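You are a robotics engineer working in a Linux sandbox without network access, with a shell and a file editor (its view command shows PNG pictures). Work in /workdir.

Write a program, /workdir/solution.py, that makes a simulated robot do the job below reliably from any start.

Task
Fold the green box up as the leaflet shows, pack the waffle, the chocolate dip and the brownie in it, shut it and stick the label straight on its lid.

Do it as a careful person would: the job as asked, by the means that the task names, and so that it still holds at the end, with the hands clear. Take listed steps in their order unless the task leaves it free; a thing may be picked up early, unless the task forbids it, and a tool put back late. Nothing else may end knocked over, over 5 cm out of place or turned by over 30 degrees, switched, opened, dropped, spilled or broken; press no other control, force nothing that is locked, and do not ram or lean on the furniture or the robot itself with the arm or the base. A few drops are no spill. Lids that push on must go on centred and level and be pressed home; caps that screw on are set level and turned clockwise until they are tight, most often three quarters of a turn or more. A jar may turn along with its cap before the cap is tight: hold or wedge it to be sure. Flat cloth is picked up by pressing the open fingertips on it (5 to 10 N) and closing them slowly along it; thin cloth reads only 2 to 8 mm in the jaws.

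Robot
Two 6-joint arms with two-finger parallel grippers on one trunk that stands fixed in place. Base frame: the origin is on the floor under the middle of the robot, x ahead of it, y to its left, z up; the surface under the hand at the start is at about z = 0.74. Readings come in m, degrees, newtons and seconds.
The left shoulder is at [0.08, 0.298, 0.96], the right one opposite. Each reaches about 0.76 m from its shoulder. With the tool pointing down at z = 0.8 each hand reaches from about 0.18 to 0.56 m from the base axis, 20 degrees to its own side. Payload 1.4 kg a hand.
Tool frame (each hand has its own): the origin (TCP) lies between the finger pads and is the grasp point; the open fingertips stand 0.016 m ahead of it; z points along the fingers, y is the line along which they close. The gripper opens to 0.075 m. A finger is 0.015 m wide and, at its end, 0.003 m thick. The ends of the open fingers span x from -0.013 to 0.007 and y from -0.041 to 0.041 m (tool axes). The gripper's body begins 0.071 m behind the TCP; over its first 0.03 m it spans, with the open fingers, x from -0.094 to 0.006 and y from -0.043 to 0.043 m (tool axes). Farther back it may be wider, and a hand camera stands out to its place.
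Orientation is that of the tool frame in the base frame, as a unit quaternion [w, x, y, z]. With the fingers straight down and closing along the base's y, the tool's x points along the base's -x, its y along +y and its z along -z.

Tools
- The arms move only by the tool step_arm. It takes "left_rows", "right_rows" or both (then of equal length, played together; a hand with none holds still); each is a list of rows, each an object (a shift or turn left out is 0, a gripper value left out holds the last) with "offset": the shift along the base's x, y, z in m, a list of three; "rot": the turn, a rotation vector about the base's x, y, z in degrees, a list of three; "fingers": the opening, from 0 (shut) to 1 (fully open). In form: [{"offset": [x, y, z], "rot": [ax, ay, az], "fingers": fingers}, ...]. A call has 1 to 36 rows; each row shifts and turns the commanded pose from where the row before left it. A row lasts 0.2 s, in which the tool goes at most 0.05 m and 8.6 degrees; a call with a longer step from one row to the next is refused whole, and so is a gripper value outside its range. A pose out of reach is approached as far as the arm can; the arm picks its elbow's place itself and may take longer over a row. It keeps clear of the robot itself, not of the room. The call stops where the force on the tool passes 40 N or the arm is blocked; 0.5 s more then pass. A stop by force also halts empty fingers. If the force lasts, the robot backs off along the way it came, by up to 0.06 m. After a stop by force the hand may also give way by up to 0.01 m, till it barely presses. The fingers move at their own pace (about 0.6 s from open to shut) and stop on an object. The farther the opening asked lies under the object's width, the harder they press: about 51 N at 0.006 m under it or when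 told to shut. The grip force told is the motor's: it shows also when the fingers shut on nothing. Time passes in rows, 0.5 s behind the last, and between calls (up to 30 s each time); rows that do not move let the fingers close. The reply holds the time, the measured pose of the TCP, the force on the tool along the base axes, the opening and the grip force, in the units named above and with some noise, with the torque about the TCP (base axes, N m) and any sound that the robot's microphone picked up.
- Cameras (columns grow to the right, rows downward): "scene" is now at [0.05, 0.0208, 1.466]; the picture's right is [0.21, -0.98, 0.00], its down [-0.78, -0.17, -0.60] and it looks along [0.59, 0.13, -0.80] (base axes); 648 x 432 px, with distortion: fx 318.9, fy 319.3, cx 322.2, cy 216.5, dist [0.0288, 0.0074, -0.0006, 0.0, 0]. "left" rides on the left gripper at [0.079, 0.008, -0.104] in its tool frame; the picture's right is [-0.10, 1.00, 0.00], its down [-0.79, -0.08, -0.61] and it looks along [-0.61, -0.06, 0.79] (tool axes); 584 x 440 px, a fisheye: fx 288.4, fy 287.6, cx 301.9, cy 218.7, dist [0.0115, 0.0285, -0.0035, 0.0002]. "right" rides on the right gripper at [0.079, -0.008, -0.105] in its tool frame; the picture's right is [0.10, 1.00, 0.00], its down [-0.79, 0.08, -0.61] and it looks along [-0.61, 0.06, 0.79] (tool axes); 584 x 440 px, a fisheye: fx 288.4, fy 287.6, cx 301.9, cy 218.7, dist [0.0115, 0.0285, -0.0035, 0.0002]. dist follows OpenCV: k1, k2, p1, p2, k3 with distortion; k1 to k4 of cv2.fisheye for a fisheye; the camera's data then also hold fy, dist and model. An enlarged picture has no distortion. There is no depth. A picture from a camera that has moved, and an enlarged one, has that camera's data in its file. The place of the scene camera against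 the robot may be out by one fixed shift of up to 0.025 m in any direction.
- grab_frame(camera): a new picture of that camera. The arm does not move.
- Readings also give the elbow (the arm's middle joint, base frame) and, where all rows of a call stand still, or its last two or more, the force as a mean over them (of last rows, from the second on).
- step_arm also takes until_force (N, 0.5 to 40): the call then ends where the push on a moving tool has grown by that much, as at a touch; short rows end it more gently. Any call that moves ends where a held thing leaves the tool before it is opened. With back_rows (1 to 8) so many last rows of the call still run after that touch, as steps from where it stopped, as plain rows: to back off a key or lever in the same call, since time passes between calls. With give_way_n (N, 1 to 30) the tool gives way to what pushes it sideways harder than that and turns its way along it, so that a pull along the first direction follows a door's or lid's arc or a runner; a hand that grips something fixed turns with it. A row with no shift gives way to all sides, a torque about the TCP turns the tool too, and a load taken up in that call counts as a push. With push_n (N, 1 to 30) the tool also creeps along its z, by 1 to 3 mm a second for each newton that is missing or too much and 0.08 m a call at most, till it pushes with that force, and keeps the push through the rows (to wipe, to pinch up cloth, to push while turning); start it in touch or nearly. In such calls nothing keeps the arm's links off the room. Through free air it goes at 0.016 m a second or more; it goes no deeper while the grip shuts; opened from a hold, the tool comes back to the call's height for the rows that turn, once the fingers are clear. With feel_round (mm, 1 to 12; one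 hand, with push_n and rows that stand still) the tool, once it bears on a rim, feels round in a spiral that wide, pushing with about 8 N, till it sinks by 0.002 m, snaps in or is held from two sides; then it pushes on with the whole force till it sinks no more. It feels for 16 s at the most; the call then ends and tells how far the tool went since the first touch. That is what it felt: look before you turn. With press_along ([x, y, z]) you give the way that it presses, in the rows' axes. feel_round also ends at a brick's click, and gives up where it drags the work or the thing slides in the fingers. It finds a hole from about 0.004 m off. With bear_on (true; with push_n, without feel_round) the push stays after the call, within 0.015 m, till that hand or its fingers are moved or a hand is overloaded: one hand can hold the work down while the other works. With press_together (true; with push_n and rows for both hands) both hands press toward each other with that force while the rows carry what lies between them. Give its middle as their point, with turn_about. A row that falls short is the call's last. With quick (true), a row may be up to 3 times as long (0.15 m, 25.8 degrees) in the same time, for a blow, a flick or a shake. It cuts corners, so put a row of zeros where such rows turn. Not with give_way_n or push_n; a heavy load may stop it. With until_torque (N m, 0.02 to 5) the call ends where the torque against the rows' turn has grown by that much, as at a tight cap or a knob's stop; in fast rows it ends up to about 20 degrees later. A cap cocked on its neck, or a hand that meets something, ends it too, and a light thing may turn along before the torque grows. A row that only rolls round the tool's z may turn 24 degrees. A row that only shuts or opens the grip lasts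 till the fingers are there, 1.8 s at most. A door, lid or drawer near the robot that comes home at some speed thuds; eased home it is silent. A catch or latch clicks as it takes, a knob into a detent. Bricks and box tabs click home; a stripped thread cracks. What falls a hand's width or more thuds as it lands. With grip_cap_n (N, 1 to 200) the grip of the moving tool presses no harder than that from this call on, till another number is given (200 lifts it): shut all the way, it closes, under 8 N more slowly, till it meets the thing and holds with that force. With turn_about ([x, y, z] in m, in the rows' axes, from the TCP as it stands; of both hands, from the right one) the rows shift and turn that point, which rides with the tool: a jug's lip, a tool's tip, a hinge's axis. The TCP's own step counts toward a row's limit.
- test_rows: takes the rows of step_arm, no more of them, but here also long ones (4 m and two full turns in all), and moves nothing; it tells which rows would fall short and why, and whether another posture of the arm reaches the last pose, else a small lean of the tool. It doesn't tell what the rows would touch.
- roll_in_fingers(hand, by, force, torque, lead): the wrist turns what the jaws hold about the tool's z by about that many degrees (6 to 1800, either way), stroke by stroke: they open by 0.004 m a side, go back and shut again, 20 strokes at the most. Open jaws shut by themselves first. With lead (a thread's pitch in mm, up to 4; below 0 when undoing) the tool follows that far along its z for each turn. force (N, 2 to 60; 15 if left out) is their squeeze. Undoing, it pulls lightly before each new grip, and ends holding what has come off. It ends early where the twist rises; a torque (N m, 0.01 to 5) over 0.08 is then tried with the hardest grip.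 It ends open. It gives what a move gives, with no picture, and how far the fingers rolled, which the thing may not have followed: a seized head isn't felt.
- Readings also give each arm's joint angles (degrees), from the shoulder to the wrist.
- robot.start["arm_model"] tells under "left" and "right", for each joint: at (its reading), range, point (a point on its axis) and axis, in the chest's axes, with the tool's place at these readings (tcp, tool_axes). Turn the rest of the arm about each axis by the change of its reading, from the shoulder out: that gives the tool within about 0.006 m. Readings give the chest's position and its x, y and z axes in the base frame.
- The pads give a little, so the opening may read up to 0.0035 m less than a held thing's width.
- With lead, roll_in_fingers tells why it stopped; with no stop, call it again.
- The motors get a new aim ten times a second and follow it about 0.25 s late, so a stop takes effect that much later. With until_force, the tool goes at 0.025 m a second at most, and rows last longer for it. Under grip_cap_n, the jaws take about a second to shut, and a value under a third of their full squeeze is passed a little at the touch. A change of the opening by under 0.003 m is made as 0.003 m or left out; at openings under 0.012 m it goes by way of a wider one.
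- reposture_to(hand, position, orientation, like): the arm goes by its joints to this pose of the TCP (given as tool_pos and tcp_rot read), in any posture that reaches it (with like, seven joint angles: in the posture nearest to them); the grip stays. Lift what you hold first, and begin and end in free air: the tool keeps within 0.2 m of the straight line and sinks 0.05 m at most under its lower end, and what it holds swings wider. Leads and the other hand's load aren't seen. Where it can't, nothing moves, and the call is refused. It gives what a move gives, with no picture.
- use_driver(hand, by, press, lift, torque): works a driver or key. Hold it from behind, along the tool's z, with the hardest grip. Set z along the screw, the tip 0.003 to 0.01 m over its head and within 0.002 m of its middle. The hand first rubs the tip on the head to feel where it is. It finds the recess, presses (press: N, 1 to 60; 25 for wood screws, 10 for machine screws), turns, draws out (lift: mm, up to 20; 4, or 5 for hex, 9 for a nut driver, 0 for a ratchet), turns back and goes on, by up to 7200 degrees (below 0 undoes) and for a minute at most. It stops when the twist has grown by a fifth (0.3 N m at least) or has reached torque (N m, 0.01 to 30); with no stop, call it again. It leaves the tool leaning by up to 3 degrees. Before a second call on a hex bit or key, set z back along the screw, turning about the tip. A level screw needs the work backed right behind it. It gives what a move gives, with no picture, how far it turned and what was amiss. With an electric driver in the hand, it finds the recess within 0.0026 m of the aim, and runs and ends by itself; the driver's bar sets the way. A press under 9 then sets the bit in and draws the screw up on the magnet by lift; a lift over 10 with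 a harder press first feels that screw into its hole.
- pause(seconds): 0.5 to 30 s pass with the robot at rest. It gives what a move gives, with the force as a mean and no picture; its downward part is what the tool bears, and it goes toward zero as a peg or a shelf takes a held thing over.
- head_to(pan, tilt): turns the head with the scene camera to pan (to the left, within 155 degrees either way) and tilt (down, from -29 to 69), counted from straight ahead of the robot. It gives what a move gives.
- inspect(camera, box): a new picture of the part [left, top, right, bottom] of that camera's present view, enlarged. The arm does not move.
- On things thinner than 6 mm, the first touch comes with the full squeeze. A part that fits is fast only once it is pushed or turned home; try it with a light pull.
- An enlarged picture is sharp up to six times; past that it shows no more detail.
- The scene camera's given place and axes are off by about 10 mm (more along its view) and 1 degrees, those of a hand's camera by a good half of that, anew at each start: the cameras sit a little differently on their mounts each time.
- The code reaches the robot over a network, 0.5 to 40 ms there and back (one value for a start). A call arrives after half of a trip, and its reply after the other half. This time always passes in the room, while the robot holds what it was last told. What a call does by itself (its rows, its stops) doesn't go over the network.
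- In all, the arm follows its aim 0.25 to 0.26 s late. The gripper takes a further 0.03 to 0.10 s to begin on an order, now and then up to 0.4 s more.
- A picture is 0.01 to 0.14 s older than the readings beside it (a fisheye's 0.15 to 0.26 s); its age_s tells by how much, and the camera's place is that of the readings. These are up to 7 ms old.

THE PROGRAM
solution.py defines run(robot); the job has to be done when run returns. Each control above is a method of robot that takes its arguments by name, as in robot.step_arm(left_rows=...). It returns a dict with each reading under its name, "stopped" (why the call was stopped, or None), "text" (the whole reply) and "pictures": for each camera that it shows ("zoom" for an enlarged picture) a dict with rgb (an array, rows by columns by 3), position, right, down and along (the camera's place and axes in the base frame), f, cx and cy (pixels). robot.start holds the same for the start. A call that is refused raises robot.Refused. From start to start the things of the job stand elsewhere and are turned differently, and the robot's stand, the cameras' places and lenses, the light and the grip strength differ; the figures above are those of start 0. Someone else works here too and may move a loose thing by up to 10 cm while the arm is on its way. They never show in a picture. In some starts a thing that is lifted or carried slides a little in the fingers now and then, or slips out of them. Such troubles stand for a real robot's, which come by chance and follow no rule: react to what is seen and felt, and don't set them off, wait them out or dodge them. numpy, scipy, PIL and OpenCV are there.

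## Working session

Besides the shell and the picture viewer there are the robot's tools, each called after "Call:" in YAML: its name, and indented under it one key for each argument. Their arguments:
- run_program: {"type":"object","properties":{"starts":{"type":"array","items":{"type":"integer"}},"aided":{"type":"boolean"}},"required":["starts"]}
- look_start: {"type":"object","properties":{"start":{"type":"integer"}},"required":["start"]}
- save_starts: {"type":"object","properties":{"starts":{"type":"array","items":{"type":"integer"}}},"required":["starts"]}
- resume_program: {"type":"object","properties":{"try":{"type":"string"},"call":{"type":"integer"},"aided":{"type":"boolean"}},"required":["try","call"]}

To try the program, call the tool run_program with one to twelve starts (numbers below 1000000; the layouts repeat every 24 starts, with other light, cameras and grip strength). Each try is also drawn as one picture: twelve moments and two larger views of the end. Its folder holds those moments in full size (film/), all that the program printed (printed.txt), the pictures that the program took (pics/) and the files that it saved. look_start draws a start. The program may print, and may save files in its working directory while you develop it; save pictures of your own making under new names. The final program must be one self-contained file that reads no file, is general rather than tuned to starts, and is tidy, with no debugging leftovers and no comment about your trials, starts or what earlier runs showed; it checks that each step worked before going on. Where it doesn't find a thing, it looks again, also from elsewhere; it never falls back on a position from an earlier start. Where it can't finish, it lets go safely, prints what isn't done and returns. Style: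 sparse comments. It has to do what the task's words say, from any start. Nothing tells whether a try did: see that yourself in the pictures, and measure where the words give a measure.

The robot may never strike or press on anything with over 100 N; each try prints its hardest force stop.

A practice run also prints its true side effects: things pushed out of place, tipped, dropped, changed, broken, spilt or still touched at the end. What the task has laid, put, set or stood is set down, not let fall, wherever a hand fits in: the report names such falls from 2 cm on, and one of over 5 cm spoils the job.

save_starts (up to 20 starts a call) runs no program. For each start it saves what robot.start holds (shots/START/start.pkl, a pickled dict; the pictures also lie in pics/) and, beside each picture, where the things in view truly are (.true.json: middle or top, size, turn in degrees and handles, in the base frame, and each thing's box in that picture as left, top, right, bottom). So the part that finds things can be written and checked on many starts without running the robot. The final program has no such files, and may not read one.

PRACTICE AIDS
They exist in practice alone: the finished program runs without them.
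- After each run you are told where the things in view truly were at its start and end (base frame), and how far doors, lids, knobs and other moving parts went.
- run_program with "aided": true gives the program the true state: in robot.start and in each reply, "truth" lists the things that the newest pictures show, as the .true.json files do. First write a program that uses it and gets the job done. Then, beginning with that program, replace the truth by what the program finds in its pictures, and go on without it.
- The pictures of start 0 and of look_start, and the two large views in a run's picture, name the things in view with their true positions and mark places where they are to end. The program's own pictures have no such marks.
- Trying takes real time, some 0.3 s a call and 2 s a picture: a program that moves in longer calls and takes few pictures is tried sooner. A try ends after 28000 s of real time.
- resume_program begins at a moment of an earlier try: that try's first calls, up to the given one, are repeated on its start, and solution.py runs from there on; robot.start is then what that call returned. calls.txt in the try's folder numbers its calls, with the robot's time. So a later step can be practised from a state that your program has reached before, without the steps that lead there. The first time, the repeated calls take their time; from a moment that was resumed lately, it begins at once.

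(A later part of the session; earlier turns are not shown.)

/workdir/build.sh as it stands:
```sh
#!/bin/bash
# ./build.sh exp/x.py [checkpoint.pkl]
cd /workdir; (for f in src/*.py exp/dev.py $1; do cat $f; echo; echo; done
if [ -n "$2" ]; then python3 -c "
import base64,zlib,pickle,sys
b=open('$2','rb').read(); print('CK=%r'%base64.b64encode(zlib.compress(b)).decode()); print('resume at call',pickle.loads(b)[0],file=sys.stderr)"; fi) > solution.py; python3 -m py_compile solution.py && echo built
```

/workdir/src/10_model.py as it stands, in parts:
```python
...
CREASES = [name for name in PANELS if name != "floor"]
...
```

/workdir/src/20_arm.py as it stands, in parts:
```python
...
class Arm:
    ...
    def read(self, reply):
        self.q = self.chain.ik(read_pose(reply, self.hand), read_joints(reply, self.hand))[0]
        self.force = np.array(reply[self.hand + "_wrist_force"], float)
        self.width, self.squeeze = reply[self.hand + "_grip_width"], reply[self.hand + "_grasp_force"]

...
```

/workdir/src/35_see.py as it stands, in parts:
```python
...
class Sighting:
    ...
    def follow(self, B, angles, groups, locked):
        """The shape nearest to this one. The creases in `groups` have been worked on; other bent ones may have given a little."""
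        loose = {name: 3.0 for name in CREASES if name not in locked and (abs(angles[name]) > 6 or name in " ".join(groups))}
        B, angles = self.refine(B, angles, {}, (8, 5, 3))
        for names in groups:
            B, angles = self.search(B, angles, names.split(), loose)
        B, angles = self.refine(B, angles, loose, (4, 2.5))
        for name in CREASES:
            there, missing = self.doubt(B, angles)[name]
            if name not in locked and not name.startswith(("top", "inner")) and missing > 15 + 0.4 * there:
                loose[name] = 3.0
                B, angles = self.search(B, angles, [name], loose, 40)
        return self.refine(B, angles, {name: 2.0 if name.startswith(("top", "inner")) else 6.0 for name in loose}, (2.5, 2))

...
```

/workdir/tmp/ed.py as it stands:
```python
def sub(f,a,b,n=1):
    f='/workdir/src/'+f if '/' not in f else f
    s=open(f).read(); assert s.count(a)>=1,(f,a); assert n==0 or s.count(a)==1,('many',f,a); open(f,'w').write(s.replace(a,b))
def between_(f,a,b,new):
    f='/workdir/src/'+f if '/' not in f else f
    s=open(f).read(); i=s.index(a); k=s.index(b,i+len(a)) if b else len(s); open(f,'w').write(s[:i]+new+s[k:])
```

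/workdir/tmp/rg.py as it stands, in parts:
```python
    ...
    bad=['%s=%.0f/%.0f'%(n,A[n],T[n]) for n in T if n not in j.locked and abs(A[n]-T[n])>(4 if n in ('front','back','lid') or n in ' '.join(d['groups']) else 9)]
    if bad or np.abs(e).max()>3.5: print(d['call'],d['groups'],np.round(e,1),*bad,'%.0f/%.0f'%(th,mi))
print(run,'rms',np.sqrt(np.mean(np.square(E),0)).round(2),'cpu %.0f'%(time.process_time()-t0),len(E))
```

View /workdir/tmp/out.jpg

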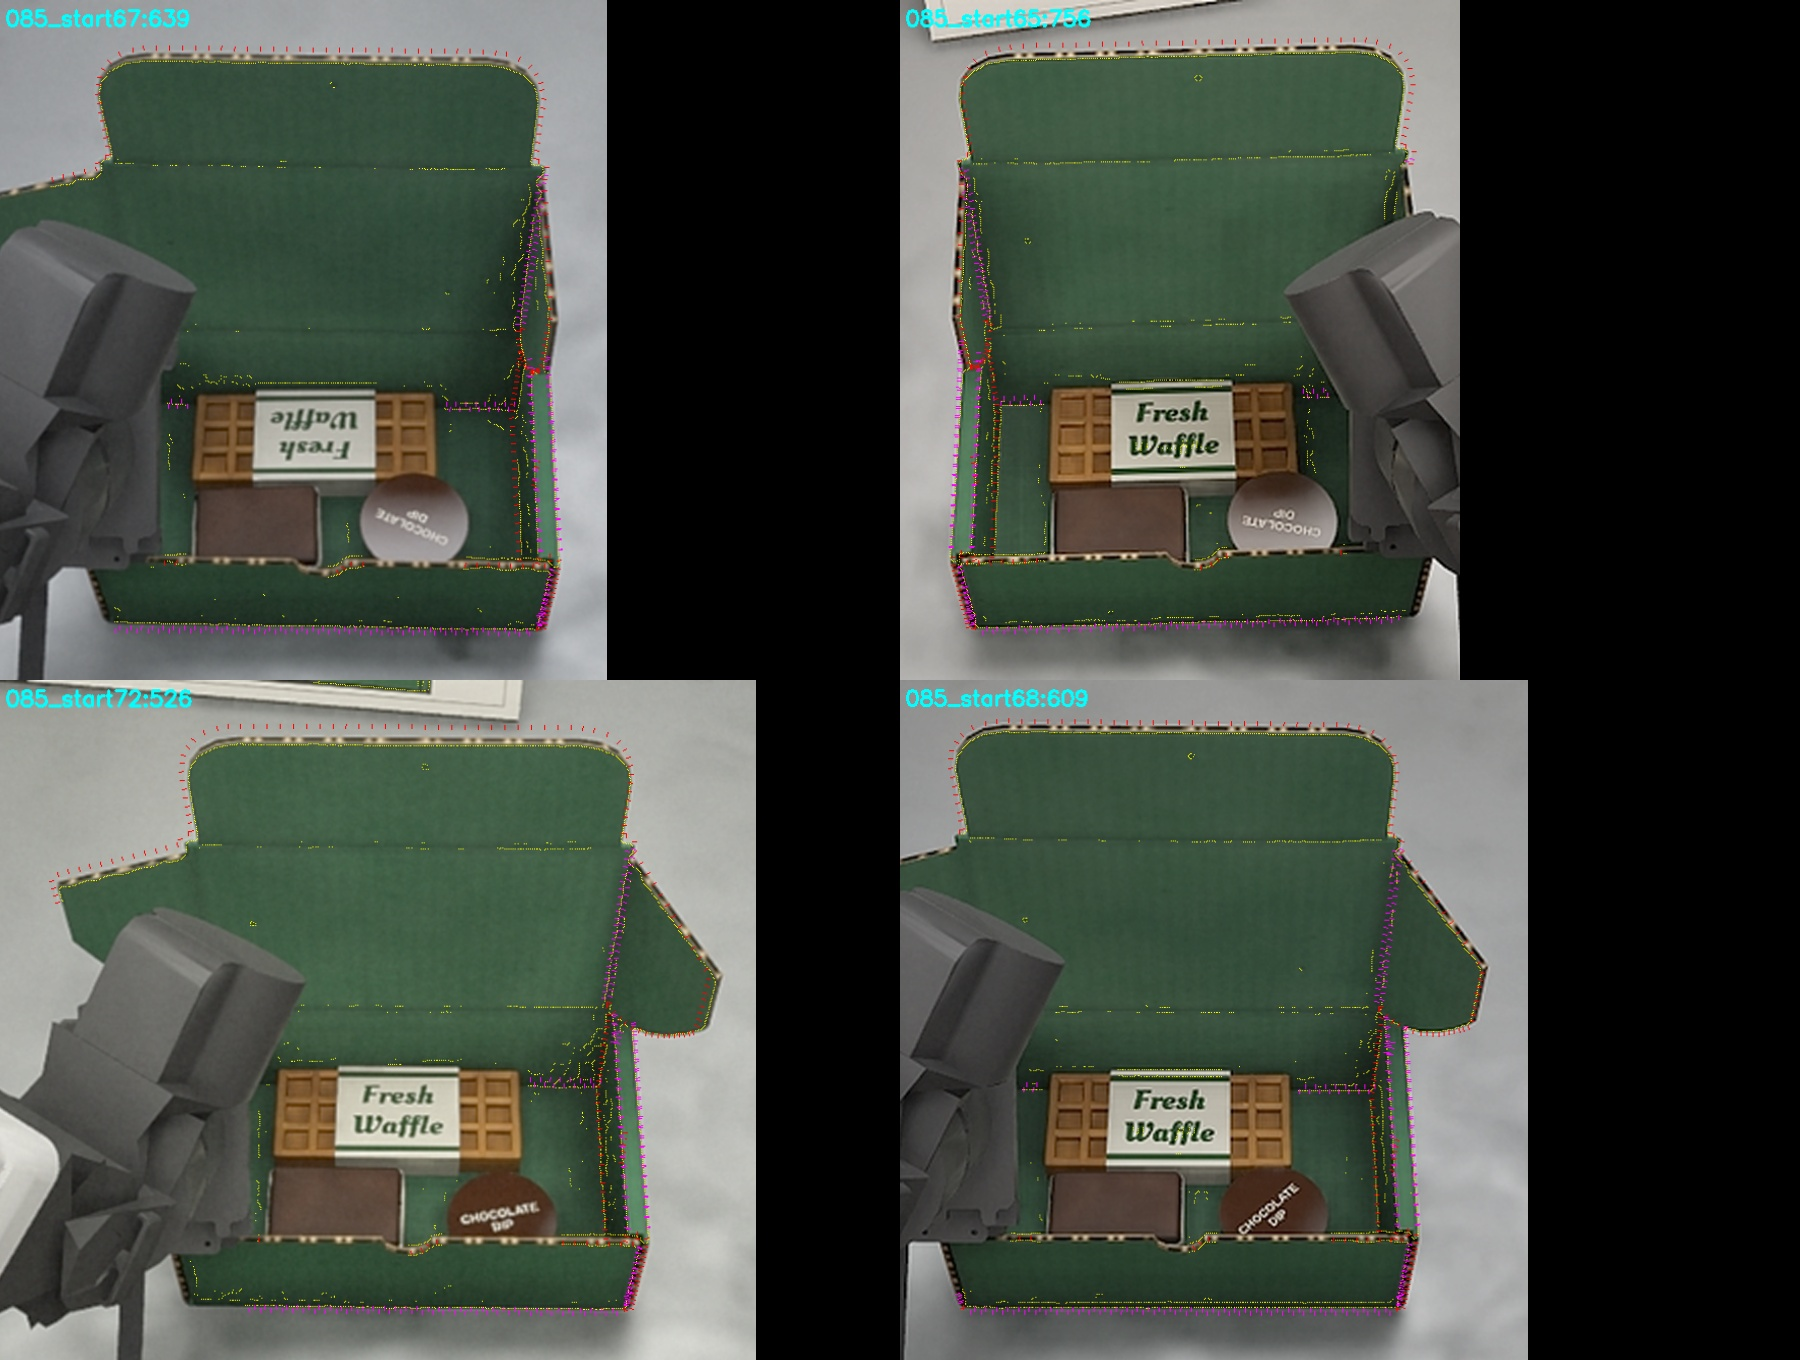

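```bash
cd /workdir; export OMP_NUM_THREADS=1; cp -r src src_bak_085; python3 - <<'E'
exec(open('/workdir/tmp/ed.py').read())
sub('src/35_see.py','''        loose = {name: 3.0 for name in CREASES if name not in locked and (abs(angles[name]) > 6 or name in " ".join(groups))}
''','''        bent = " ".join(groups) + " lid" * int(angles["back"] > 45)
        loose = {name: 3.0 for name in CREASES if name not in locked and (abs(angles[name]) > 6 or name in bent)}
''')
E
cat tmp/x1.py | head -30; sed -i 's/if bad or np.abs(e).max()>3.5:/if bad or np.abs(e).max()>3.5 or mi>0.3*th:/' tmp/rg.py; ./build.sh exp/eye.py >/dev/null; (python3 tmp/rg.py 085_start67 604 700; python3 tmp/rg.py 085_start65 688 800) & (python3 tmp/rg.py 085_start72 500 700; python3 tmp/rg.py 085_start68 589 700); wait
```

```text
# replay recorded looks through Watcher.sight
exec(open('/workdir/tmp/vis.py').read())
import time
class StubArm:
    def __init__(a,T,w,P): a.T,a.width,a.q=T,w,None; a.chain=a; a.P=P
    def frames(a,q): return a.T,a.P,None
class Replay(Watcher):
    def __init__(j): j.locked=set(); j.angles=dict.fromkeys(CREASES,0.0)
    def zoom(j,*a): return j.v
    def trace_sight(j,v,g,B,A,there,missing): j.last=(B,A,there,missing)
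def track(run,verbose):
    j=Replay(); out=[]; fix=np.eye(4)
    for f in sorted(glob.glob('runs/%s/v*.pkl'%run)):
        v,d=getview(f)
        if not d['tag'].startswith('look'): continue
        j.v=v; j.B=d['before'][0]; j.arms=[StubArm(*a) for a in d['arms']]; At=d['angles']; Bt=d['B']; fresh={n for k,n in NAMES.items() if k in d['truth']}
        if max(At.values())<3: j.B=slid(Bt,[.002,.002,.01])
        for c in 'RL':
            if At['outer'+c]>86 and At['inner'+c]>80 and 'outer'+c not in j.locked:
                new={n for n in CREASES if UPRIGHT[n] and (n[-1]==c or len(j.locked))}; j.locked|=new; j.angles.update(dict.fromkeys(new,90.0))
        names=[n for n in d['tag'].split()[1:] if n!='tuck' and n not in j.locked]; t=time.time()
        ok=j.sight([g for n in names for g in MOVES_WITH.get(n,[n])]); B,A,there,missing=j.last
        e=np.r_[(B[:2,3]-Bt[:2,3])*1000,wrap(yaw_of(B)-yaw_of(Bt))]
        out.append(dict(f=f,tag=d['tag'],e=e,A=A,At=At,B=B,fresh=fresh,t=time.time()-t,there=there,missing=missing,ok=ok,seen='green box' in d['truth'],locked=set(j.locked)))
        if verbose: print(os.path.basename(f)[1:4],d['tag'][5:],np.round(e,1),' '.join('%s %.0f/%.0f%s'%(n,A[n],At[n],'' if n in fresh else '?') for n in CREASES if (abs(A[n]-At[n])>2.5 and n not in j.locked) or n in d['tag']),'%.0f/%.0f'%(there,missing),'' if ok else 'BAD',flush=True)
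    return out
def draw(v,s,B,A,tag=''):
    i,m,l,_=s.edges(B,A); p=m[:,:2]; lo=np.maximum(p.min(0)-25,0).astype(int); hi=(p.max(0)+25).astype(int); Z=2
    im=cv2.resize(bright(v),None,fx=Z,fy=Z,interpolation=cv2.INTER_CUBIC)
    for q in s.points: im[min(int(q[1]*Z+1),im.shape[0]-1),min(int(q[0]*Z+1),im.shape[1]-1)]=(0,255,255)
085_start67 rms [0.5 0.9 0.9] cpu 2 6
085_start65 rms [0.7 1.  0.6] cpu 3 10
085_start72 rms [1.4 0.8 0.5] cpu 11 22
085_start68 rms [0.6 0.9 0.2] cpu 2 10
```

```bash
cd /workdir; cat src/60_fold.py
```

```text
# ---------------------------------------------------------------- folding

class Folder(Arranger):
    """Moves that fold the box. Places are in mm in the box frame; s is -1 on the left and 1 on the right."""

    def at(self, tip, along, camera=(0, -1, 0), finger=None, width=OPEN):
        """Tool pose; with `finger` (a direction), the tip of the finger on that side goes to `tip`."""
        T = tool(mm(*tip), along, camera)
        if finger is not None:
            T = T @ pose([0, -width / 2 * np.sign(T[:3, 1] @ finger), 0])
        return self.B @ T

    def on_panel(self, name, angles, tip, along, camera):
        return panel_poses(self.B, angles)[name] @ tool(mm(*tip), along, camera)

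    def spot(self, name, point, **angles):
        """A point of a panel, in the box frame, with some creases at other angles than they are now."""
        return apply(panel_poses(np.eye(4), {**self.angles, **angles})[name], mm(*point)) * 1000

    def turning(self, T, point, axis, torque):
        """The force at the fingertips that puts this torque on a crease."""
        axis = self.force(*axis)
        lever = apply(T, TIP) - apply(self.B, mm(*point))
        lever -= axis * (lever @ axis)
        return torque * np.cross(axis, lever) / (lever @ lever)

    def hold(self, arm, spot=None, along=None):
        """Keeps a fingertip pressed on the box's floor, anew if the box has moved under it."""
        if spot is None:
            spot, along = ((30, 20, 0), (-0.55, 0, -1)) if arm is self.right else ((-16, 14, 0), (0.4, 0.6, -1))

        def press(arm):
            T = self.at(spot, along)
            self.approach(arm, raised(T, 0.012), 0.0, tolerance=0.003)
            self.go({arm: T}, step=0.004)
            self.bear({arm: [0, 0, -17]})
            self.bear({arm: [0, 0, -17 + np.clip(arm.force[2] - 24, 0, 4)]}, 1)

        for _ in range(4):
            if arm.load[2] < -12 and np.linalg.norm((apply(inv(self.B) @ arm.T, TIP) - mm(*spot))[:2]) < 0.012:
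                return
            if arm.load.any():
                self.let_go(arm, 0.03)
            self.put_back()
            self.trying(press, arm)
            self.look()
        raise Trouble("the box can't be held down")

    def put_back(self):
        """Slides the half-folded box back to its place: by its front wall, or with two fingertips while that is low."""
        for _ in range(3):
            d, a = gap(self.B, self.place)
            if d < 0.018 and a < 9:
                return
            self.park()
            if self.angles["front"] > 60:
                self.trying(self.tow, self.right)
            else:
                self.trying(self.drag, self.drag_paths([self.place]))
            self.park()
            self.look()

    def tow(self, arm):
        self.approach(arm, self.on_panel("front", self.angles, (arm.side * 35, -104, -0.8), (-arm.side * 0.2, 1, 0), (arm.side, 0, 0)), 0.5)
        self.grip(arm, 0.0, grip_cap_n=35)
        self.turn_box(arm, self.place)
        self.release(arm, 0.03)

    def turn_box(self, arm, goal):
        """Slides the box to `goal` by the wall that this hand holds."""
        held = inv(self.B) @ arm.T
        self.play({arm: [arm.T] * 2}, loads={arm: [0, 0, -3]})
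        self.go({arm: [B @ held for B in line(self.B, goal, 0.012, 5)]}, tolerance=0.003)
        self.B = arm.T @ inv(held)

    def let_go(self, arm, up=0.11):
        self.bear({arm: np.zeros(3)}, 3)
        self.go({arm: raised(arm.goal, up)})

    def edge_stroke(self, arm, crease, v, edge, stages):
        """Catches a side flap's edge with one pad and takes it through stages of (places, inward force).

        Places are counted outward and up from the crease. At first only friction lifts the edge."""
        s, holder, (x, z) = arm.side, self.other(arm), edge
        hold, harder = holder.load.copy(), self.attempt % 3
        least = np.clip(np.degrees((self.to_feeder(apply(self.B, mm(s * 242, v, 0))) - 0.048) / OPEN), 1, 6 - 5 * (self.attempt % 4 == 3))

        def pad(x, z):
            return arm.eased(self.at((s * (crease + x), v, z), (-s * tan(np.interp(x, [110, 135], [7, least])), 0, -1),
                                     finger=(s, 0, 0)), self.B[:3, 0])

        def push(points, newtons, step, down=0):
            inward = self.force(-s * newtons, 0, 0)
            self.go({arm: [pad(*p) for p in points]}, step=step,
                    loads={arm: inward - [0, 0, down], holder: hold - 0.45 * inward})

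        if z < 16:
            down = 3.5 + 0.7 * harder
            self.approach(arm, pad(x + 10, 5), 1.0, tolerance=0.005)
            if arm.lag[2] < -0.008:
                raise Stopped("a finger has landed on something")
            push([(x + 9, -2), (x + 6, -3)], 0, 0.003, down)
            push([(x + 2, -3), (x - 2, -3)], 7, 0.003, down)
            push([(x - 3, -3), (x - 4, -3)], 9.5 + harder, 0.003, down - 0.5)
            push([(x - 2, max(7, z)), polar(15, np.hypot(x, z) - 2)], 7 + harder, 0.003)
        else:
            self.approach(arm, pad(x + 14, max(3, z - 22)), 1.0, tolerance=0.005)
            push([(x - 4, max(3, z - 22))], 3, 0.004)
        for points, newtons in stages:
            points = [p for p in points if p[0] < x - 3]
            if points:
                push(points, newtons if z < 16 else min(newtons, 3), 0.006 if newtons else 0.009)
        return pad

    def crease_back_ear(self, arm):
        pad = self.edge_stroke(arm, 100, 84, polar(self.angles["bear" + "LR"[arm.side > 0]], 56.3), (
            ([polar(a, 52) for a in (20, 28, 36)], 6), ([(34, 31), (26, 31)], 3.5), ([polar(a, 40) for a in (62, 75)], 0.5),
            ([polar(a, 42) for a in range(85, 176, 10)], 0)))
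        self.bear({arm: [0, 0, -6]}, 7)
        self.trace("flat", arm)
        self.go({arm: [pad(*polar(a, r)) for a, r in ((160, 44), (130, 46), (100, 50), (80, 60), (80, 90))]},
                step=0.015, loads={arm: np.zeros(3)})

    def lift_front_ear(self, arm):
        pad = self.edge_stroke(arm, 100, -90, polar(self.angles["fear" + "LR"[arm.side > 0]], 56.3), (
            ([polar(a, 52) for a in (20, 24, 28)], 2.8), ([polar(a, 45) for a in (34, 47)], 0), ([polar(47, 45)], 0)))
        self.go({arm: [pad(62, 25), pad(66, 60)]}, step=0.012)

    def lift_front_wall(self, arm):
        """Takes the raised ear as a handle, bends the front wall up by it and lays the ear flat again."""
        s, name = arm.side, "fear" + "LR"[arm.side > 0]

        def leaning(wall, lean):
            return self.on_panel(name, {"front": wall, name: 55}, (s * 126, -92, -0.8), (-s, tan(lean), 0), (0, -1, 0))

        lean = max((12, 15, 18, 21), key=lambda lean: min(arm.comfort(leaning(wall, lean))[1] for wall in (0, 56)))
        T = leaning(0, lean)
        lower = apply(inv(self.B), apply(T, TIP) - 0.015 * T[:3, 1] * np.sign(T[2, 1])) * 1000

        def under(x, z):
            return shifted(T, self.force(s * (100 + x) - lower[0], 0, z - lower[2]) / 1000)

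        self.approach(arm, under(68, 5), 0.4, tolerance=0.003)
        self.go({arm: [under(50, 5), under(40, 8), T]}, step=0.006)
        self.grip(arm, 0.0)
        self.go({arm: [leaning(a, lean) for a in (10, 20, 30, 40, 50, 56, 45, 35, 25)]}, turn=4)
        self.grip(arm, 0.4)
        self.go({arm: arm.goal @ pose([0, 0, -0.045])})

    def flatten_front_ear(self, arm):
        s, name = arm.side, "fear" + "LR"[arm.side > 0]
        wall = self.angles["front"] - 4

        def tip(w):
            p = apply(panel_poses(np.eye(4), {"front": wall, name: w})[name], mm(s * 146, -100, 1)) * 1000
            return self.at(p, (-s * 0.25, 0, -1))

        self.approach(arm, tip(45), 0.0, tolerance=None)
        self.go({arm: [tip(w) for w in (30, 15, 0, -8, -8, 15, 45)]}, step=0.005)

    def overbend_front_wall(self, arm):
        s = arm.side

        def tip(x, z, lean):
            return self.at((s * 42, -61.6 - x, z), (-s * 0.2, tan(lean), -1), (s, 0, 0))

        def arc(angles, radius, lean, torque):
            path = [tip(*polar(a, radius), lean) for a in angles]
            self.go({arm: path}, step=0.005 if angles[0] > 100 else 0.008, loads={arm: self.turning(path[-1], (0, -61.6, 0), (-1, 0, 0), torque)})

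        first = self.angles["front"]
        x, z = polar(first, 67.7)
        self.approach(arm, tip(x + 18, max(6, z - 22), 19), 0.0, tolerance=0.004)
        self.go({arm: tip(x - 3, max(6, z - 22), 24)}, step=0.006)
        for angles in ((20, 35), (50, 65), (80, 95), (110, 125)):
            if angles[0] > first - 5:
                arc(angles, 54, 24, 0.3 if angles[0] > 1.6 * first else 0.08)
        arc((135, 145), 56, 15, 0.4)
        for torque in (0.9, 1.15, 1.35, 1.5):
            arc((163,), 56, 15, torque)
            if np.linalg.norm(arm.force) > 30:
                break
        self.bear({arm: arm.load}, 12)
        self.trace("flat", arm)
        self.go({arm: [tip(*polar(a, 54), 15) for a in (155, 140)]}, step=0.01, loads={arm: np.zeros(3)})
        self.go({arm: [tip(*polar(a, 54), 15) for a in (120, 100, 85)] + [tip(25, 60, 10), tip(25, 100, 10)]}, step=0.015)

    def crease_front_ear(self, arm):
        """Sweeps the upright ear round with a fingertip, low down so that the wall isn't pushed over."""
        s, wall = arm.side, min(self.angles["front"], 86) - 4

        def tip(w, up=0, off=4):
            (c, n), roll = polar(w, 1), np.interp(w, [10, 90], [70, 50])
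            front, out = np.interp(w, [0, 40, 100, 150], [0.6, 0.45, 0, -0.3]), np.interp(w, [0, 60, 120, 170], [0, 0.25, 0.3, 0.2])
            ahead, inward = polar(roll, 1)
            z = 11 + up + max(0, 35 * n * np.cos(np.radians(wall)))
            return self.at((s * (100 + 35 * c + off * n), -61.6 + 35 * n - off * c, z), (-s * out, front, -1),
                           (-s * inward, -ahead, -front * ahead - out * inward))

        first = self.angles["fear" + "LR"[s > 0]] - 8
        self.approach(arm, tip(first, off=15), 0.0, tolerance=0.004)
        for last, newtons in ((30, 1), (90, 1.3), (150, 2.2), (180, 2.5)):
            if last > first:
                c, n = polar(last, newtons)
                self.go({arm: [tip(w) for w in np.linspace(first, last, int(last - first) // 10 + 2)]}, step=0.01,
                        loads={arm: self.force(-s * n, c, 0)})
                first = last
        self.trace("flat", arm)
        self.go({arm: [tip(w, up) for w, up in ((160, 0), (140, 15), (115, 35), (95, 55), (80, 85))]}, step=0.015,
                loads={arm: np.zeros(3)})

    def side_edge(self, side):
        u, _, z = self.spot("inner" + "LR"[side > 0], (side * 242.5, 0, 0))
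        return side * u - 103.3, z

    def lift_side(self, arm):
        pad = self.edge_stroke(arm, 103.3, 0, self.side_edge(arm.side), (
            ([(128, 37), (124, 39)], 7), ([(116, 45)], 4), ([(100, 52), (86, 59)], 2), ([polar(45, 102), polar(55, 104)], 0.5),
            ([polar(a, r) for a, r in ((65, 108), (75, 112), (87, 116), (99, 118))], 0)))
        self.bear({arm: np.zeros(3)})
        self.trace("up", arm)
        self.go({arm: [pad(*polar(a, r)) for a, r in ((70, 120), (55, 126), (42, 140), (40, 165), (50, 190))]}, step=0.02)

    def raise_back_wall(self, arm):
        """Pinches the back ear's corner and carries it round: the hand turns with it at first, then the ear pivots between the pads."""
        s, name, holder = arm.side, "bear" + "LR"[arm.side > 0], self.other(arm)
        first, ear = self.angles["back"], self.angles[name]

        def pinch(wall, lean):
            """The ear is turned in a little on the way, so that the fingers pass the front ear."""
            square, turned = (panel_poses(self.B, {"back": wall, name: w})[name] for w in (90, np.interp(wall, [45, 80], [min(ear, 95), 110])))
            T = tool(apply(square, mm(s * 144, 104, -0.8)), self.force(0, tan(lean), -1), self.force(0, -1, 0))
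            return turned @ inv(square) @ T @ pose(mm(-1, 0, 8))

        lean = next((lean for lean in range(4, 30, 2) if arm.comfort(pinch(first, lean))[0][2] > np.radians(49)), 30)
        self.approach(arm, raised(pinch(first, lean), 0.03), 0.6, tolerance=0.002)
        self.go({arm: pinch(first, lean)}, step=0.005, tolerance=0.002)
        if np.linalg.norm(arm.lag) > 0.008:
            raise Stopped("the jaws have missed the back ear")
        self.grip(arm, 0.0, grip_cap_n=22)
        hold = min(22.5, -holder.load[2] + 6)
        self.bear({holder: [0, 0, -hold]}, 4)
        rigid, torque, last = first + 40 - lean, 0.65, first
        for wall in [first + 8, rigid] + [wall for wall in (34, 46, 60, 75, 88) if wall > rigid + 7] + [96]:
            path = [pinch(w, np.interp(w, [first, rigid], [lean, 39.5])) for w in np.linspace(last, wall, 4)[1:]]
            pull = self.turning(path[-1], (0, 61.6, 0), (1, 0, 0), torque if wall > rigid else 0.3)
            load = pull + 10 * (wall > rigid) * unit(np.cross(self.force(1, 0, 0), pull))
            self.go({arm: path}, step=0.005, loads={arm: load, holder: [*(-0.5 * load[:2]), -hold if wall < 70 else -15]})
            self.trace("wall %d %.2f" % (wall, torque), arm)
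            torque, last = np.clip(torque + 8 * (wall > rigid) * arm.lag @ unit(pull), 0.45, 1.1), wall
        self.grip(arm, 0.0, grip_cap_n=30)
        self.play({arm: [arm.T] * 3}, loads={arm: [0, 0, -13], holder: np.zeros(3)})

    def trim_back_wall(self, arm):
        """Leaves the held back wall just short of upright: any farther in, the lid's wing would catch the side flap."""
        for _ in range(6):
            by = 88 - self.angles["back"] - max(0, self.angles["lid"] + 1)
            if -2 < by < 2.5 or by > 35:
                break
            T = hinge(apply(self.B, mm(0, 61.6, 0)), self.B[:3, 0], np.radians(by + (by > 0))) @ arm.T
            if by > 0:
                T = hinge(T[:3, 3], self.B[:3, 0], min(0, np.radians(45) - np.arccos(-T[2, 2]))) @ T
                self.go({arm: [T] * 3}, step=0.003, loads={arm: self.force(0, -min(4.5, 0.5 + 0.35 * by), -14 - min(4, 0.5 * by))})
                self.play({arm: [arm.T] * 3}, loads={arm: [0, 0, -14]})
            else:
                self.go({arm: [T] * 3}, step=0.003, loads={arm: arm.load + self.turning(T, (0, 61.6, 0), (1, 0, 0), max(0.03 * by, -0.12))})
            self.look("back")
        self.grip(arm, 0.0, grip_cap_n=40)
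        square = hinge(apply(self.B, mm(arm.side * 100, 61.6, 0)), (0, 0, arm.side), np.radians(8))
        self.go({arm: square @ arm.goal}, turn=3)

    def right_front_wall(self, arm):
        """Pushes the front wall nearly upright, from outside or inside; any farther in, it would catch the side flaps."""
        way = np.sign(88 - self.angles["front"])

        def tip(wall):
            return self.at((arm.side * 62, -62.4 - 5.5 * way - 47 * tan(90 - wall), 47), (-arm.side * 0.2, tan(11 + 14 * way), -1), (arm.side, 0, 0))

        clear = shifted(tip(self.angles["front"]), self.force(0, -0.016 * way, 0))
        self.approach(arm, clear, 0.0, tolerance=0.003)
        self.go({arm: tip(86.5 + 1.5 * way * self.attempt)}, step=0.004, tolerance=0.001)
        self.trace("righted", arm)
        self.go({arm: [clear, raised(clear, 0.05)]}, step=0.012)

    def roll_side(self, arm):
        """One fingertip pushes the side up and over; the other keeps the outer wall upright while the flap goes in."""
        s, c, holder = arm.side, "LR"[arm.side > 0], self.other(arm)
        hold, self.clicks = holder.load * [0, 0, 1], 0

        def tip(a, z, lean, width):
            return self.at((s * a, 18, z), (-s * tan(lean), tan(36), -1), finger=(-s, 0, 0), width=width / 1000)

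        def about(centre, radius, angle, lean, width):
            return (*np.add(centre, polar(angle, radius)), lean, width)

        first, (a, z) = self.angles["outer" + c], self.side_edge(s)
        if first + self.angles["top" + c] + self.angles["inner" + c] < 105:
            now = (a + 103.3 + 15, z - 20, 15, 14) if first < 62 else about((108, 0), 112, 75, 27, 54)
            stages = [([about((108, 0), 112, w, np.interp(w, [45, 80], [15, 30]), np.interp(w, [45, 90], [14, 62]))
                        for w in np.linspace(min(first + 8, 80), 90, 6)], 1.5, 0),
                      ([about((104, 68), 43, w, lean, 62) for w, lean in ((105, 34), (120, 40), (135, 45))], 3, 2)]
        else:
            x, z = polar(first, 68)
            now = (103.3 + max(a + 12, x - 30), max(z - 20, 12) + 49.5, 45, 70)
            stages = [([about(np.add((103.3, 0), polar(w, 52)), 70, 135, 45, 70) for w in np.linspace(first - 5, 84, 5)], 5, 0)]
        # Pressed near its root, the flap bends at the upper crease, which lets the tabs drop later.
        stages += [([(70, 87, 45, 48)], 8, 3), ([(76, 73, 38, 36)], 7, 8), ([(74, 63, 28, 34), (69, 50, 16, 37)], 6, 7),
                   ([(60, 34, 5, 45), (57, 24, -2, 49), (64, 16, -10, 50)], 3, 3)]
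        self.approach(arm, tip(*now), now[3] / 1000 / OPEN, clear=0.16, tolerance=None)
        for points, inward, down in stages:
            rows, now = ramp([now] + points, (7, 7, 3, 4)), points[-1]
            self.play({arm: [tip(*row) for row in rows]}, [row[3] / 1000 / OPEN for row in rows],
                      {arm: self.force(-s * inward, 0, -down), holder: hold + self.force(0.5 * s * inward, 0, 0)}, grip_cap_n=200)
            self.trace("roll", arm)
            if arm.lag[2] < -0.022 or np.linalg.norm(arm.lag) > 0.025:
                raise Stopped("the side doesn't roll in")
        self.bear({arm: [0, 0, -2], holder: hold}, 2)
        self.grip(arm, 0.0, grip_cap_n=35)
        self.trace("shut", arm)
        for _ in range(2):
            if 0.017 < arm.width < 0.036:
                # The tabs are caught on the floor: squeeze again, lower down.
                self.grip(arm, (arm.width + 0.008) / OPEN, grip_cap_n=200)
                self.go({arm: [tip(64, 10, -10, 50)] * 3}, step=0.004, loads={arm: [0, 0, -9]})
                self.bear({arm: np.zeros(3)}, 2)
                self.grip(arm, 0.0)
                self.trace("again", arm)
        if not 0.006 < arm.width < 0.026:
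            raise Stopped("the side wall is not between the jaws")
        self.grip(arm, 0.0, grip_cap_n=10)
        self.go({arm: tip(75, 22, 0, 50)}, step=0.004, turn=3, loads={arm: np.zeros(3)})
        self.bear({arm: [0, 0, -13]})
        self.trace("down %s" % self.clicks, arm)
        self.press_ridge(arm)

    def press_ridge(self, arm):
        """Leans the jaws along the double wall till the palm presses its ridge and the tabs go home."""
        def astride(z):
            return self.at((arm.side * 100, 30, z), (0, tan(45), -1))

        self.grip(arm, 0.0, grip_cap_n=5)
        self.go({arm: astride(17)}, step=0.006, turn=3, loads={arm: np.zeros(3)})
        self.trace("leaned %s" % self.clicks, arm)
        arm.contact = PALM
        for newtons in (12, 19, 25, 30):
            self.go({arm: [astride(10)] * 3}, step=0.003, loads={arm: [0, 0, -newtons]})
            self.trace("palm %s" % self.clicks, arm)
            if arm.force[2] > 30:
                break
```

```bash
cd /workdir; cat src/80_main.py; cat tmp/roll.py
```

```text
# ---------------------------------------------------------------- the whole job

class Job(Labeller):
    def until(self, step, arm, crease, low, high=360, tries=10, hold=None):
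        """Repeats a step, with the other hand holding the box, till this crease is seen between these angles."""
        for self.attempt in range(tries):
            if low < self.angles[crease] < high:
                return
            (hold or self.hold)(self.other(arm))
            self.trying(step, arm)
            self.park([arm])
            self.look(crease)
        if not low < self.angles[crease] < high:
            raise Trouble("the box's %s panel stays at %.0f degrees" % (crease, self.angles[crease]))

    def fold_left(self):
        L, R = self.arms
        self.until(self.crease_back_ear, L, "bearL", 83)
        self.until(self.lift_front_ear, L, "fearL", 12)
        self.until(self.lift_front_wall, L, "front", 15, tries=2)
        self.until(self.flatten_front_ear, L, "fearL", -90, 15)
        self.mark("wall20")
        self.until(self.overbend_front_wall, L, "front", 83)
        self.until(self.crease_front_ear, L, "fearL", 84)
        self.until(self.lift_side, L, "outerL", 22)
        self.let_go(R)
        self.park([R])

    def fold_right(self):
        R = self.right
        self.until(self.crease_back_ear, R, "bearR", 83)
        self.until(self.crease_front_ear, R, "fearR", 84)
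        self.until(self.lift_side, R, "outerR", 22)
        with suppress(Trouble):
            self.until(self.right_front_wall, R, "front", 84.5, 90.5, tries=4)

    def lock_side(self, arm):
        """Rolls a side in till both of its tabs are heard to click."""
        c, holder = "LR"[arm.side > 0], self.other(arm)
        for _ in range(5):
            if arm is self.left:
                self.hold_side(holder, 14, 24)
            done = self.trying(self.roll_side, arm)
            if done:
                self.release(arm, 0.022 if self.clicks >= 2 else 0.04)
            self.park([arm])
            if done and self.clicks >= 2:
                return self.note_locked(c)
            if arm is self.left:
                self.release(holder)
                self.park([holder])
            self.look("outer%s top%s inner%s" % (c, c, c))
        raise Trouble("the %s side is not locked" % arm.hand)

    def note_locked(self, c):
        self.locked |= {name + c for name in ("outer", "top", "inner", "fear", "bear")}
        if {"outerL", "outerR"} <= self.locked:
            self.locked |= {"front", "back"}
        self.angles.update(dict.fromkeys(self.locked, 90.0), rocked=False)

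    def lock_sides(self):
        L, R = self.arms
        self.let_go(L)
        self.park([L])
        for _ in range(4):
            self.hold(R, (-8, 3, 0), (-0.7, 0.6, -1))
            gripping = self.trying(self.raise_back_wall, L)
            self.release(R, 0, 0.12)
            self.park([R])
            self.look("back")
            if gripping and self.trying(self.trim_back_wall, L) and self.angles["back"] > 83:
                break
            self.release(L, back=0.07)
            self.park([L])
            self.look("back", "bearL")
        else:
            raise Trouble("the back wall is not up")
        self.mark("free")
        self.lock_side(R)
        self.release(L, 0.017, 0.07)
        self.park([L])
        self.look("outerL")
        self.mark("right")
        self.lock_side(L)
        self.release(R)
        self.park([R])
        self.look()

    def turn_for_packing(self):
        self.hold_side(self.left)
        self.turn_box(self.left, self.packing_place)
        self.release(self.left)
        self.park()
        self.look()

    def pack_food(self):
        for name in FOOD:
            filled = self.filled()
            for _ in range(8):
                self.survey()
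                if name not in self.food:
                    break
                if gap(self.B, self.packing_place) @ np.array([1, 0.002]) > 0.04:
                    self.turn_for_packing()
                if self.packing(name, self.food[name]):
                    self.trying(self.pack, name)
                else:
                    self.trying(self.move_aside, name, apply(self.B, patch(mm(260, 200), 0.03)))
                self.park([self.left])
            else:
                raise Trouble("the %s is not in the box" % name)
            self.packed.add(name)
            if self.filled() < filled + 0.0003:
                print("The %s is no longer outside the box, but doesn't show in it." % name)

    def fold_wing(self, arm):
        if self.angles["wing" + "LR"[arm.side > 0]] < 40:
            self.swing_wing(arm)
            self.park([arm])
            self.look("wing" + "LR"[arm.side > 0])
        self.squeeze_wing(arm)

    def fold_wings(self):
        L, R = self.arms
        self.hold_side(L)
        self.turn_box(L, self.last_place)
        self.bear({L: [0, 0, -16]})
        self.look()
        self.until(self.fold_wing, R, "wingR", 87, hold=self.hold_side)
        self.release(L)
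        self.park([L])
        self.look()
        self.until(self.fold_wing, L, "wingL", 87, hold=self.hold_side)

    def shut_lid(self):
        L, R = self.arms
        for _ in range(3):
            self.hold_side(R)
            if self.trying(self.swing_tuck, L):
                self.release(R)
                if self.trying(self.clasp_lid, R):
                    break
                self.park([R])
                self.release(L, back=0.04)
            self.park([L])
            self.look("lid")
        else:
            raise Trouble("the tuck flap is not folded in")
        self.park([L])
        self.mark("clasped")
        self.trying(self.lower_lid, R)
        self.park([R])
        self.look("lid")
        for _ in range(3 * (self.angles["lid"] > 55)):
            self.trying(self.press_lid, R)
            self.park([R])
            self.look("lid")
            if self.angles["lid"] > 88:
                return
        raise Trouble("the lid is not shut")

    def stick_label(self):
        self.park()
        for self.attempt in range(6):
            self.survey()
            plans = self.label_plans(self.B)
            if not plans:
                raise Trouble("the label is out of reach")
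            arm, take, lay, pins = plans[self.attempt // 2 % len(plans)]
            note("label plan", arm.hand, take, lay, len(plans))
            if self.trying(self.peel_label, arm, take):
                self.trying(self.lay_label, arm, lay, pins)
            self.park()
            self.look()
            if self.label_on_lid():
                self.trying(self.rub_label, self.right)
                self.park()
                return
        raise Trouble("the label is not on the lid")

    def work(self):
        for step in (self.get_bearings, self.survey, self.choose_place, self.arrange, self.fold_left, self.fold_right,
                     self.lock_sides, self.turn_for_packing, self.pack_food, self.fold_wings, self.shut_lid, self.stick_label):
            step()
            self.mark(step.__name__)
import re,glob,sys
for d in sorted(sum([glob.glob('runs/%s*'%r) for r in sys.argv[1:]],[])):
    L=[l for l in open(d+'/log.txt',errors='ignore') if re.match(r'\[\d+\] (roll|shut|down|leaned|palm) ',l)]
    for i,l in enumerate(L):
        if ' shut ' not in l: continue
        c='R' if ' r tip' in l else 'L'
        def f(l):
            g=lambda k:(re.search(r' %s%s=(-?\d+)'%(k,c),l) or [0,'?'])[1]
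            t=re.search(r'tip \[([^]]*)\]',l)[1].split()
            return '%s/%s/%s z%.0f w%s'%(g('o'),g('t'),g('i'),float(t[2]),l.split('w')[-1].strip())
        rest=[]
        for m in L[i+1:]:
            if ' roll ' in m: break
            rest.append(m)
        print(d[5:],c,' | '.join(f(x) for x in L[i-3:i+1]),'->',*( [f(rest[0]),'clicks',rest[-1].split()[2]] if rest else []))
```

```bash
cd /workdir; for s in 64 65 67 68 69 70 71 72 73 74 75; do echo "== $s"; grep -E "\] (up box|look outer[LR] top[LR] [-\[])" runs/085_start$s/log.txt | sed -E 's/box \[[^]]*\] [-0-9]* tilt [0-9]* \|//; s/(F|fe.|be.|w.|B|lid)=[-0-9\/!]* //g; s/ tip .*//; s/\[[0-9]*, [-0-9]*\] [-0-9]*//' | cut -c1-100 | tr '\n' ';'; echo; done; python3 tmp/roll.py 085 | cut -c1-170
```

```text
== 64
[270] up  oL=70 tL=38 iL=16 l;[273] look outerL topL   oL=34/33 tL=30  1591/24 ;[319] up  oL=33 tL=22 iL=9 r;[322] look outerR topR   oL=34 tL=30/22 iL=0/9! tR=19  1281/87 ;[332] up  oL=33 oR=65 tR=47 iR=11 r;[335] look outerR topR   oL=33 tL=30/22 iL=0/9! oR=33/31 tR=26  1251/91 ;[419] look outerL topL   oL=34/33 tL=30/22 iL=0/9!  1693/93 ;
== 65
[383] up  oL=70 tL=20 iL=38 l;[386] look outerL topL   oL=34/34 tL=32  1646/24 ;[431] up  oL=33 tL=11 iL=23 r;[434] look outerR topR   oL=34 tL=32/11! iL=0/23! tR=24  1267/130 ;[442] up  oL=33 oR=70 tR=38 iR=12 r;[445] look outerR topR   oL=33 tL=32/11! iL=0/23! oR=35/33 tR=28  1239/120 ;[516] look outerL topL   oL=32/32 tL=34/11! iL=0/23!  1655/61 ;
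== 67
[236] up  oL=69 tL=21 iL=38 l;[239] look outerL topL  ERR[0, -2, 0] oL=32/33 tL=34  1586/43 ;[282] up  oL=33 tL=12 iL=23 r;[285] look outerR topR  ERR[0, -2, 0] oL=32 tL=34/12! iL=0/23! tR=26  1229/144 ;[293] up  oL=33 tL=12 oR=73 tR=14 iR=36 r;[296] look outerR topR  ERR[0, -3, 0] oL=31 tL=34/12! iL=0/23! oR=33/35 tR=35  1179/158 ;[400] look outerL topL   oL=29/31 tL=37/11! iL=0/23!  1520/138 ;
== 68
[203] up  oL=8 l;[206] look outerL topL   oL=7 tL=33  1569/93 ;[215] up  oL=69 tL=41 iL=14 l;[218] look outerL topL   oL=33/33 tL=36  1554/83 ;[267] up  oL=33 tL=28 iL=9 r;[270] look outerR topR   oL=35 tL=32/28 iL=0/9! tR=23  1313/84 ;[280] up  oL=33 oR=72 tR=13 iR=36 r;[283] look outerR topR   oL=34 tL=32/28 iL=0/9! oR=34/35 tR=32  1190/176 ;[385] look outerL topL   oL=33/33 tL=39/28! iL=0/9!  1622/125 ;
== 69
[205] up  oL=66 tL=47 iL=12 l;[208] look outerL topL   oL=31/31 tL=31  1665/26 ;[250] up  oL=31 tL=26 iL=5 r;[253] look outerR topR   oL=30 tL=32/26 tR=21  1318/92 ;[261] up  oL=31 oR=75 tR=20 iR=26 r;[264] look outerR topR   oL=30 tL=31/26 oR=34/36 tR=32  1276/113 ;[336] look outerL topL   oL=31/30 tL=30/26  1435/191 ;
== 70
[353] up  oL=71 tL=36 iL=17 l;[356] look outerL topL   oL=34/34 tL=30  1601/43 ;[401] up  oL=34 tL=21 iL=10 r;[404] look outerR topR   oL=34 tL=30/21! iL=0/10! tR=22  1257/112 ;[414] up  oL=34 tL=21 oR=69 tR=40 iR=15 r;[417] look outerR topR   oL=32 tL=30/21! iL=0/10! oR=34/33 tR=29  1243/106 ;
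== 71
[326] up  oL=72 tL=24 iL=31 l;[329] look outerL topL   oL=34/34 tL=32  1563/16 ;[371] up  oL=34 tL=14 iL=19 r;[374] look outerR topR   oL=36 tL=32/14! iL=0/19! tR=25  1281/131 ;[382] up  oL=34 oR=67 tR=39 iR=17 r;[385] look outerR topR  ERR[-1, -3, 1] oL=34 tL=32/14! iL=0/19! oR=31/32 tR=35  1237/126 ;[486] look outerL topL  ERR[-1, -2, 1] oL=34/33 tL=30/14! iL=0/19!  1620/95 ;
== 72
[192] up  oL=71 tL=22 iL=33 l;[195] look outerL topL   oL=34/34 tL=33  1569/24 ;[238] up  oL=33 tL=12 iL=20 r;[241] look outerR topR   oL=34 tL=33/12! iL=0/20! tR=27  1261/129 ;[249] up  oL=33 oR=71 tR=43 iR=12 r;[252] look outerR topR   oL=34 tL=33/12! iL=0/20! oR=32/34 tR=34  1216/136 ;[331] look outerL topL   oL=32/32 tL=32/12! iL=0/20!  1615/61 ;
== 73
[202] up  oL=12 tL=10 l;[205] look outerL topL   oL=12 tL=29  1615/40 ;[212] up  oL=73 tL=18 iL=35 l;[215] look outerL topL   oL=34/35 tL=36  1576/43 ;[258] up  oL=35 tL=12 iL=26 r;[261] look outerR topR   oL=34 tL=36/12! iL=0/26! tR=23  1250/132 ;[269] up  oL=35 tL=12 oR=73 tR=16 iR=35 r;[272] look outerR topR   oL=33 tL=36/12! iL=0/26! oR=34/35 tR=33  1193/153 ;
== 74
[269] up  oL=4 l;[272] look outerL topL   oL=4 tL=33  1651/24 ;[279] up  oL=68 tL=50 iL=8 l;[282] look outerL topL   oL=32/32 tL=38  1625/23 ;[325] up  oL=32 tL=32 oR=20 tR=10 r;[328] look outerR topR  ERR[0, -3, 0] oL=33 tL=38/32 oR=17/20 tR=37  1248/146 ;[334] up  oL=32 tL=32 oR=73 tR=17 iR=32 r;[337] look outerR topR   oL=33 tL=38/32 oR=33/35 tR=39  1233/137 ;
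== 75
[238] up  oL=73 tL=35 iL=17 l;[241] look outerL topL   oL=34/35 tL=32  1668/35 ;[284] up  oL=34 tL=20 iL=10 r;[287] look outerR topR   oL=31/34 tL=32/20! iL=0/10! tR=24  1252/119 ;[295] up  oL=34 tL=20 oR=76 tR=12 iR=39 r;[298] look outerR topR   oL=31/34 tL=32/20! iL=0/10! oR=32/36 tR=38  1204/142 ;
085_start64 R 91/66/12 z64 w37 | 91/71/45 z51 w37 | 90/89/51 z23 w48 | 90/69/111 z14 w13 -> 90/77/103 z15 w10 clicks 2
085_start64 L 90/64/22 z63 w36 | 90/99/34 z41 w36 | 90/99/52 z11 w49 | 90/68/112 z13 w17 -> 90/77/103 z15 w9 clicks 2
085_start65 R 91/65/17 z64 w36 | 91/70/50 z50 w36 | 90/93/46 z20 w51 | 90/71/109 z18 w10 -> 90/70/110 z18 w9 clicks 2
085_start65 L 90/42/57 z61 w36 | 90/80/58 z36 w37 | 90/93/57 z13 w49 | 90/68/112 z15 w15 -> 90/75/106 z9 w9 clicks 2
085_start67 R 91/23/77 z63 w33 | 91/20/112 z45 w36 | 90/14/123 z15 w50 | 90/57/122 z9 w16 -> 90/60/120 z11 w9 clicks 0
085_start67 R 90/39/84 z52 w36 | 90/45/102 z30 w36 | 90/42/100 z14 w50 | 90/58/121 z10 w10 -> 90/58/121 z11 w9 clicks 2
085_start67 L 90/38/53 z64 w36 | 90/82/53 z41 w36 | 90/97/51 z16 w50 | 90/68/112 z14 w16 -> 90/75/105 z11 w9 clicks 2
085_start68 R 91/22/72 z62 w36 | 90/20/121 z34 w37 | 90/15/127 z8 w49 | 90/58/122 z9 w16 -> 90/60/120 z10 w9 clicks 2
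085_start68 L 90/62/18 z64 w37 | 90/99/28 z42 w38 | 90/99/50 z17 w47 | 90/72/108 z18 w16 -> 90/77/103 z19 w9 clicks 2
085_start69 R 90/48/38 z65 w36 | 90/99/37 z38 w37 | 90/99/49 z15 w49 | 90/71/109 z16 w12 -> 90/76/105 z16 w10 clicks 2
085_start69 L 90/74/14 z64 w37 | 90/99/37 z40 w35 | 90/99/57 z17 w41 | 90/71/109 z18 w17 -> 90/79/101 z17 w9 clicks 2
085_start70 R 89/78/32 z56 w36 | 91/91/40 z43 w36 | 90/91/44 z27 w50 | 89/88/78 z26 w20 -> 89/68/100 z25 w21 clicks 0
085_start71 R 91/59/21 z66 w37 | 90/99/31 z42 w37 | 90/99/43 z20 w51 | 90/69/111 z18 w14 -> 90/80/100 z17 w10 clicks 2
085_start71 L 90/43/47 z65 w37 | 90/94/40 z41 w38 | 90/99/50 z16 w50 | 90/69/111 z18 w17 -> 90/77/103 z18 w9 clicks 2
085_start72 R 91/61/14 z66 w36 | 91/64/47 z56 w36 | 91/79/68 z18 w50 | 90/68/112 z18 w14 -> 90/74/106 z16 w10 clicks 2
085_start72 L 90/50/50 z62 w36 | 90/90/48 z40 w36 | 90/98/52 z15 w49 | 90/69/111 z17 w17 -> 90/76/104 z17 w9 clicks 2
085_start73 R 91/27/58 z66 w37 | 91/70/67 z39 w37 | 90/76/70 z17 w48 | 90/68/112 z15 w11 -> 90/68/112 z16 w10 clicks 0
085_start73 R 90/51/75 z49 w36 | 90/60/86 z30 w35 | 90/57/86 z14 w50 | 90/68/112 z10 w9 -> 90/64/114 z11 w12 clicks 0
085_start74 R 91/29/53 z68 w37 | 90/76/60 z41 w36 | 90/85/56 z21 w50 | 90/72/108 z19 w9 -> 90/67/110 z21 w12 clicks 0
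085_start75 R 91/20/82 z60 w34 | 90/16/124 z35 w37 | 90/13/124 z14 w49 | 90/58/122 z13 w10 -> 90/58/121 z14 w9 clicks 0
```

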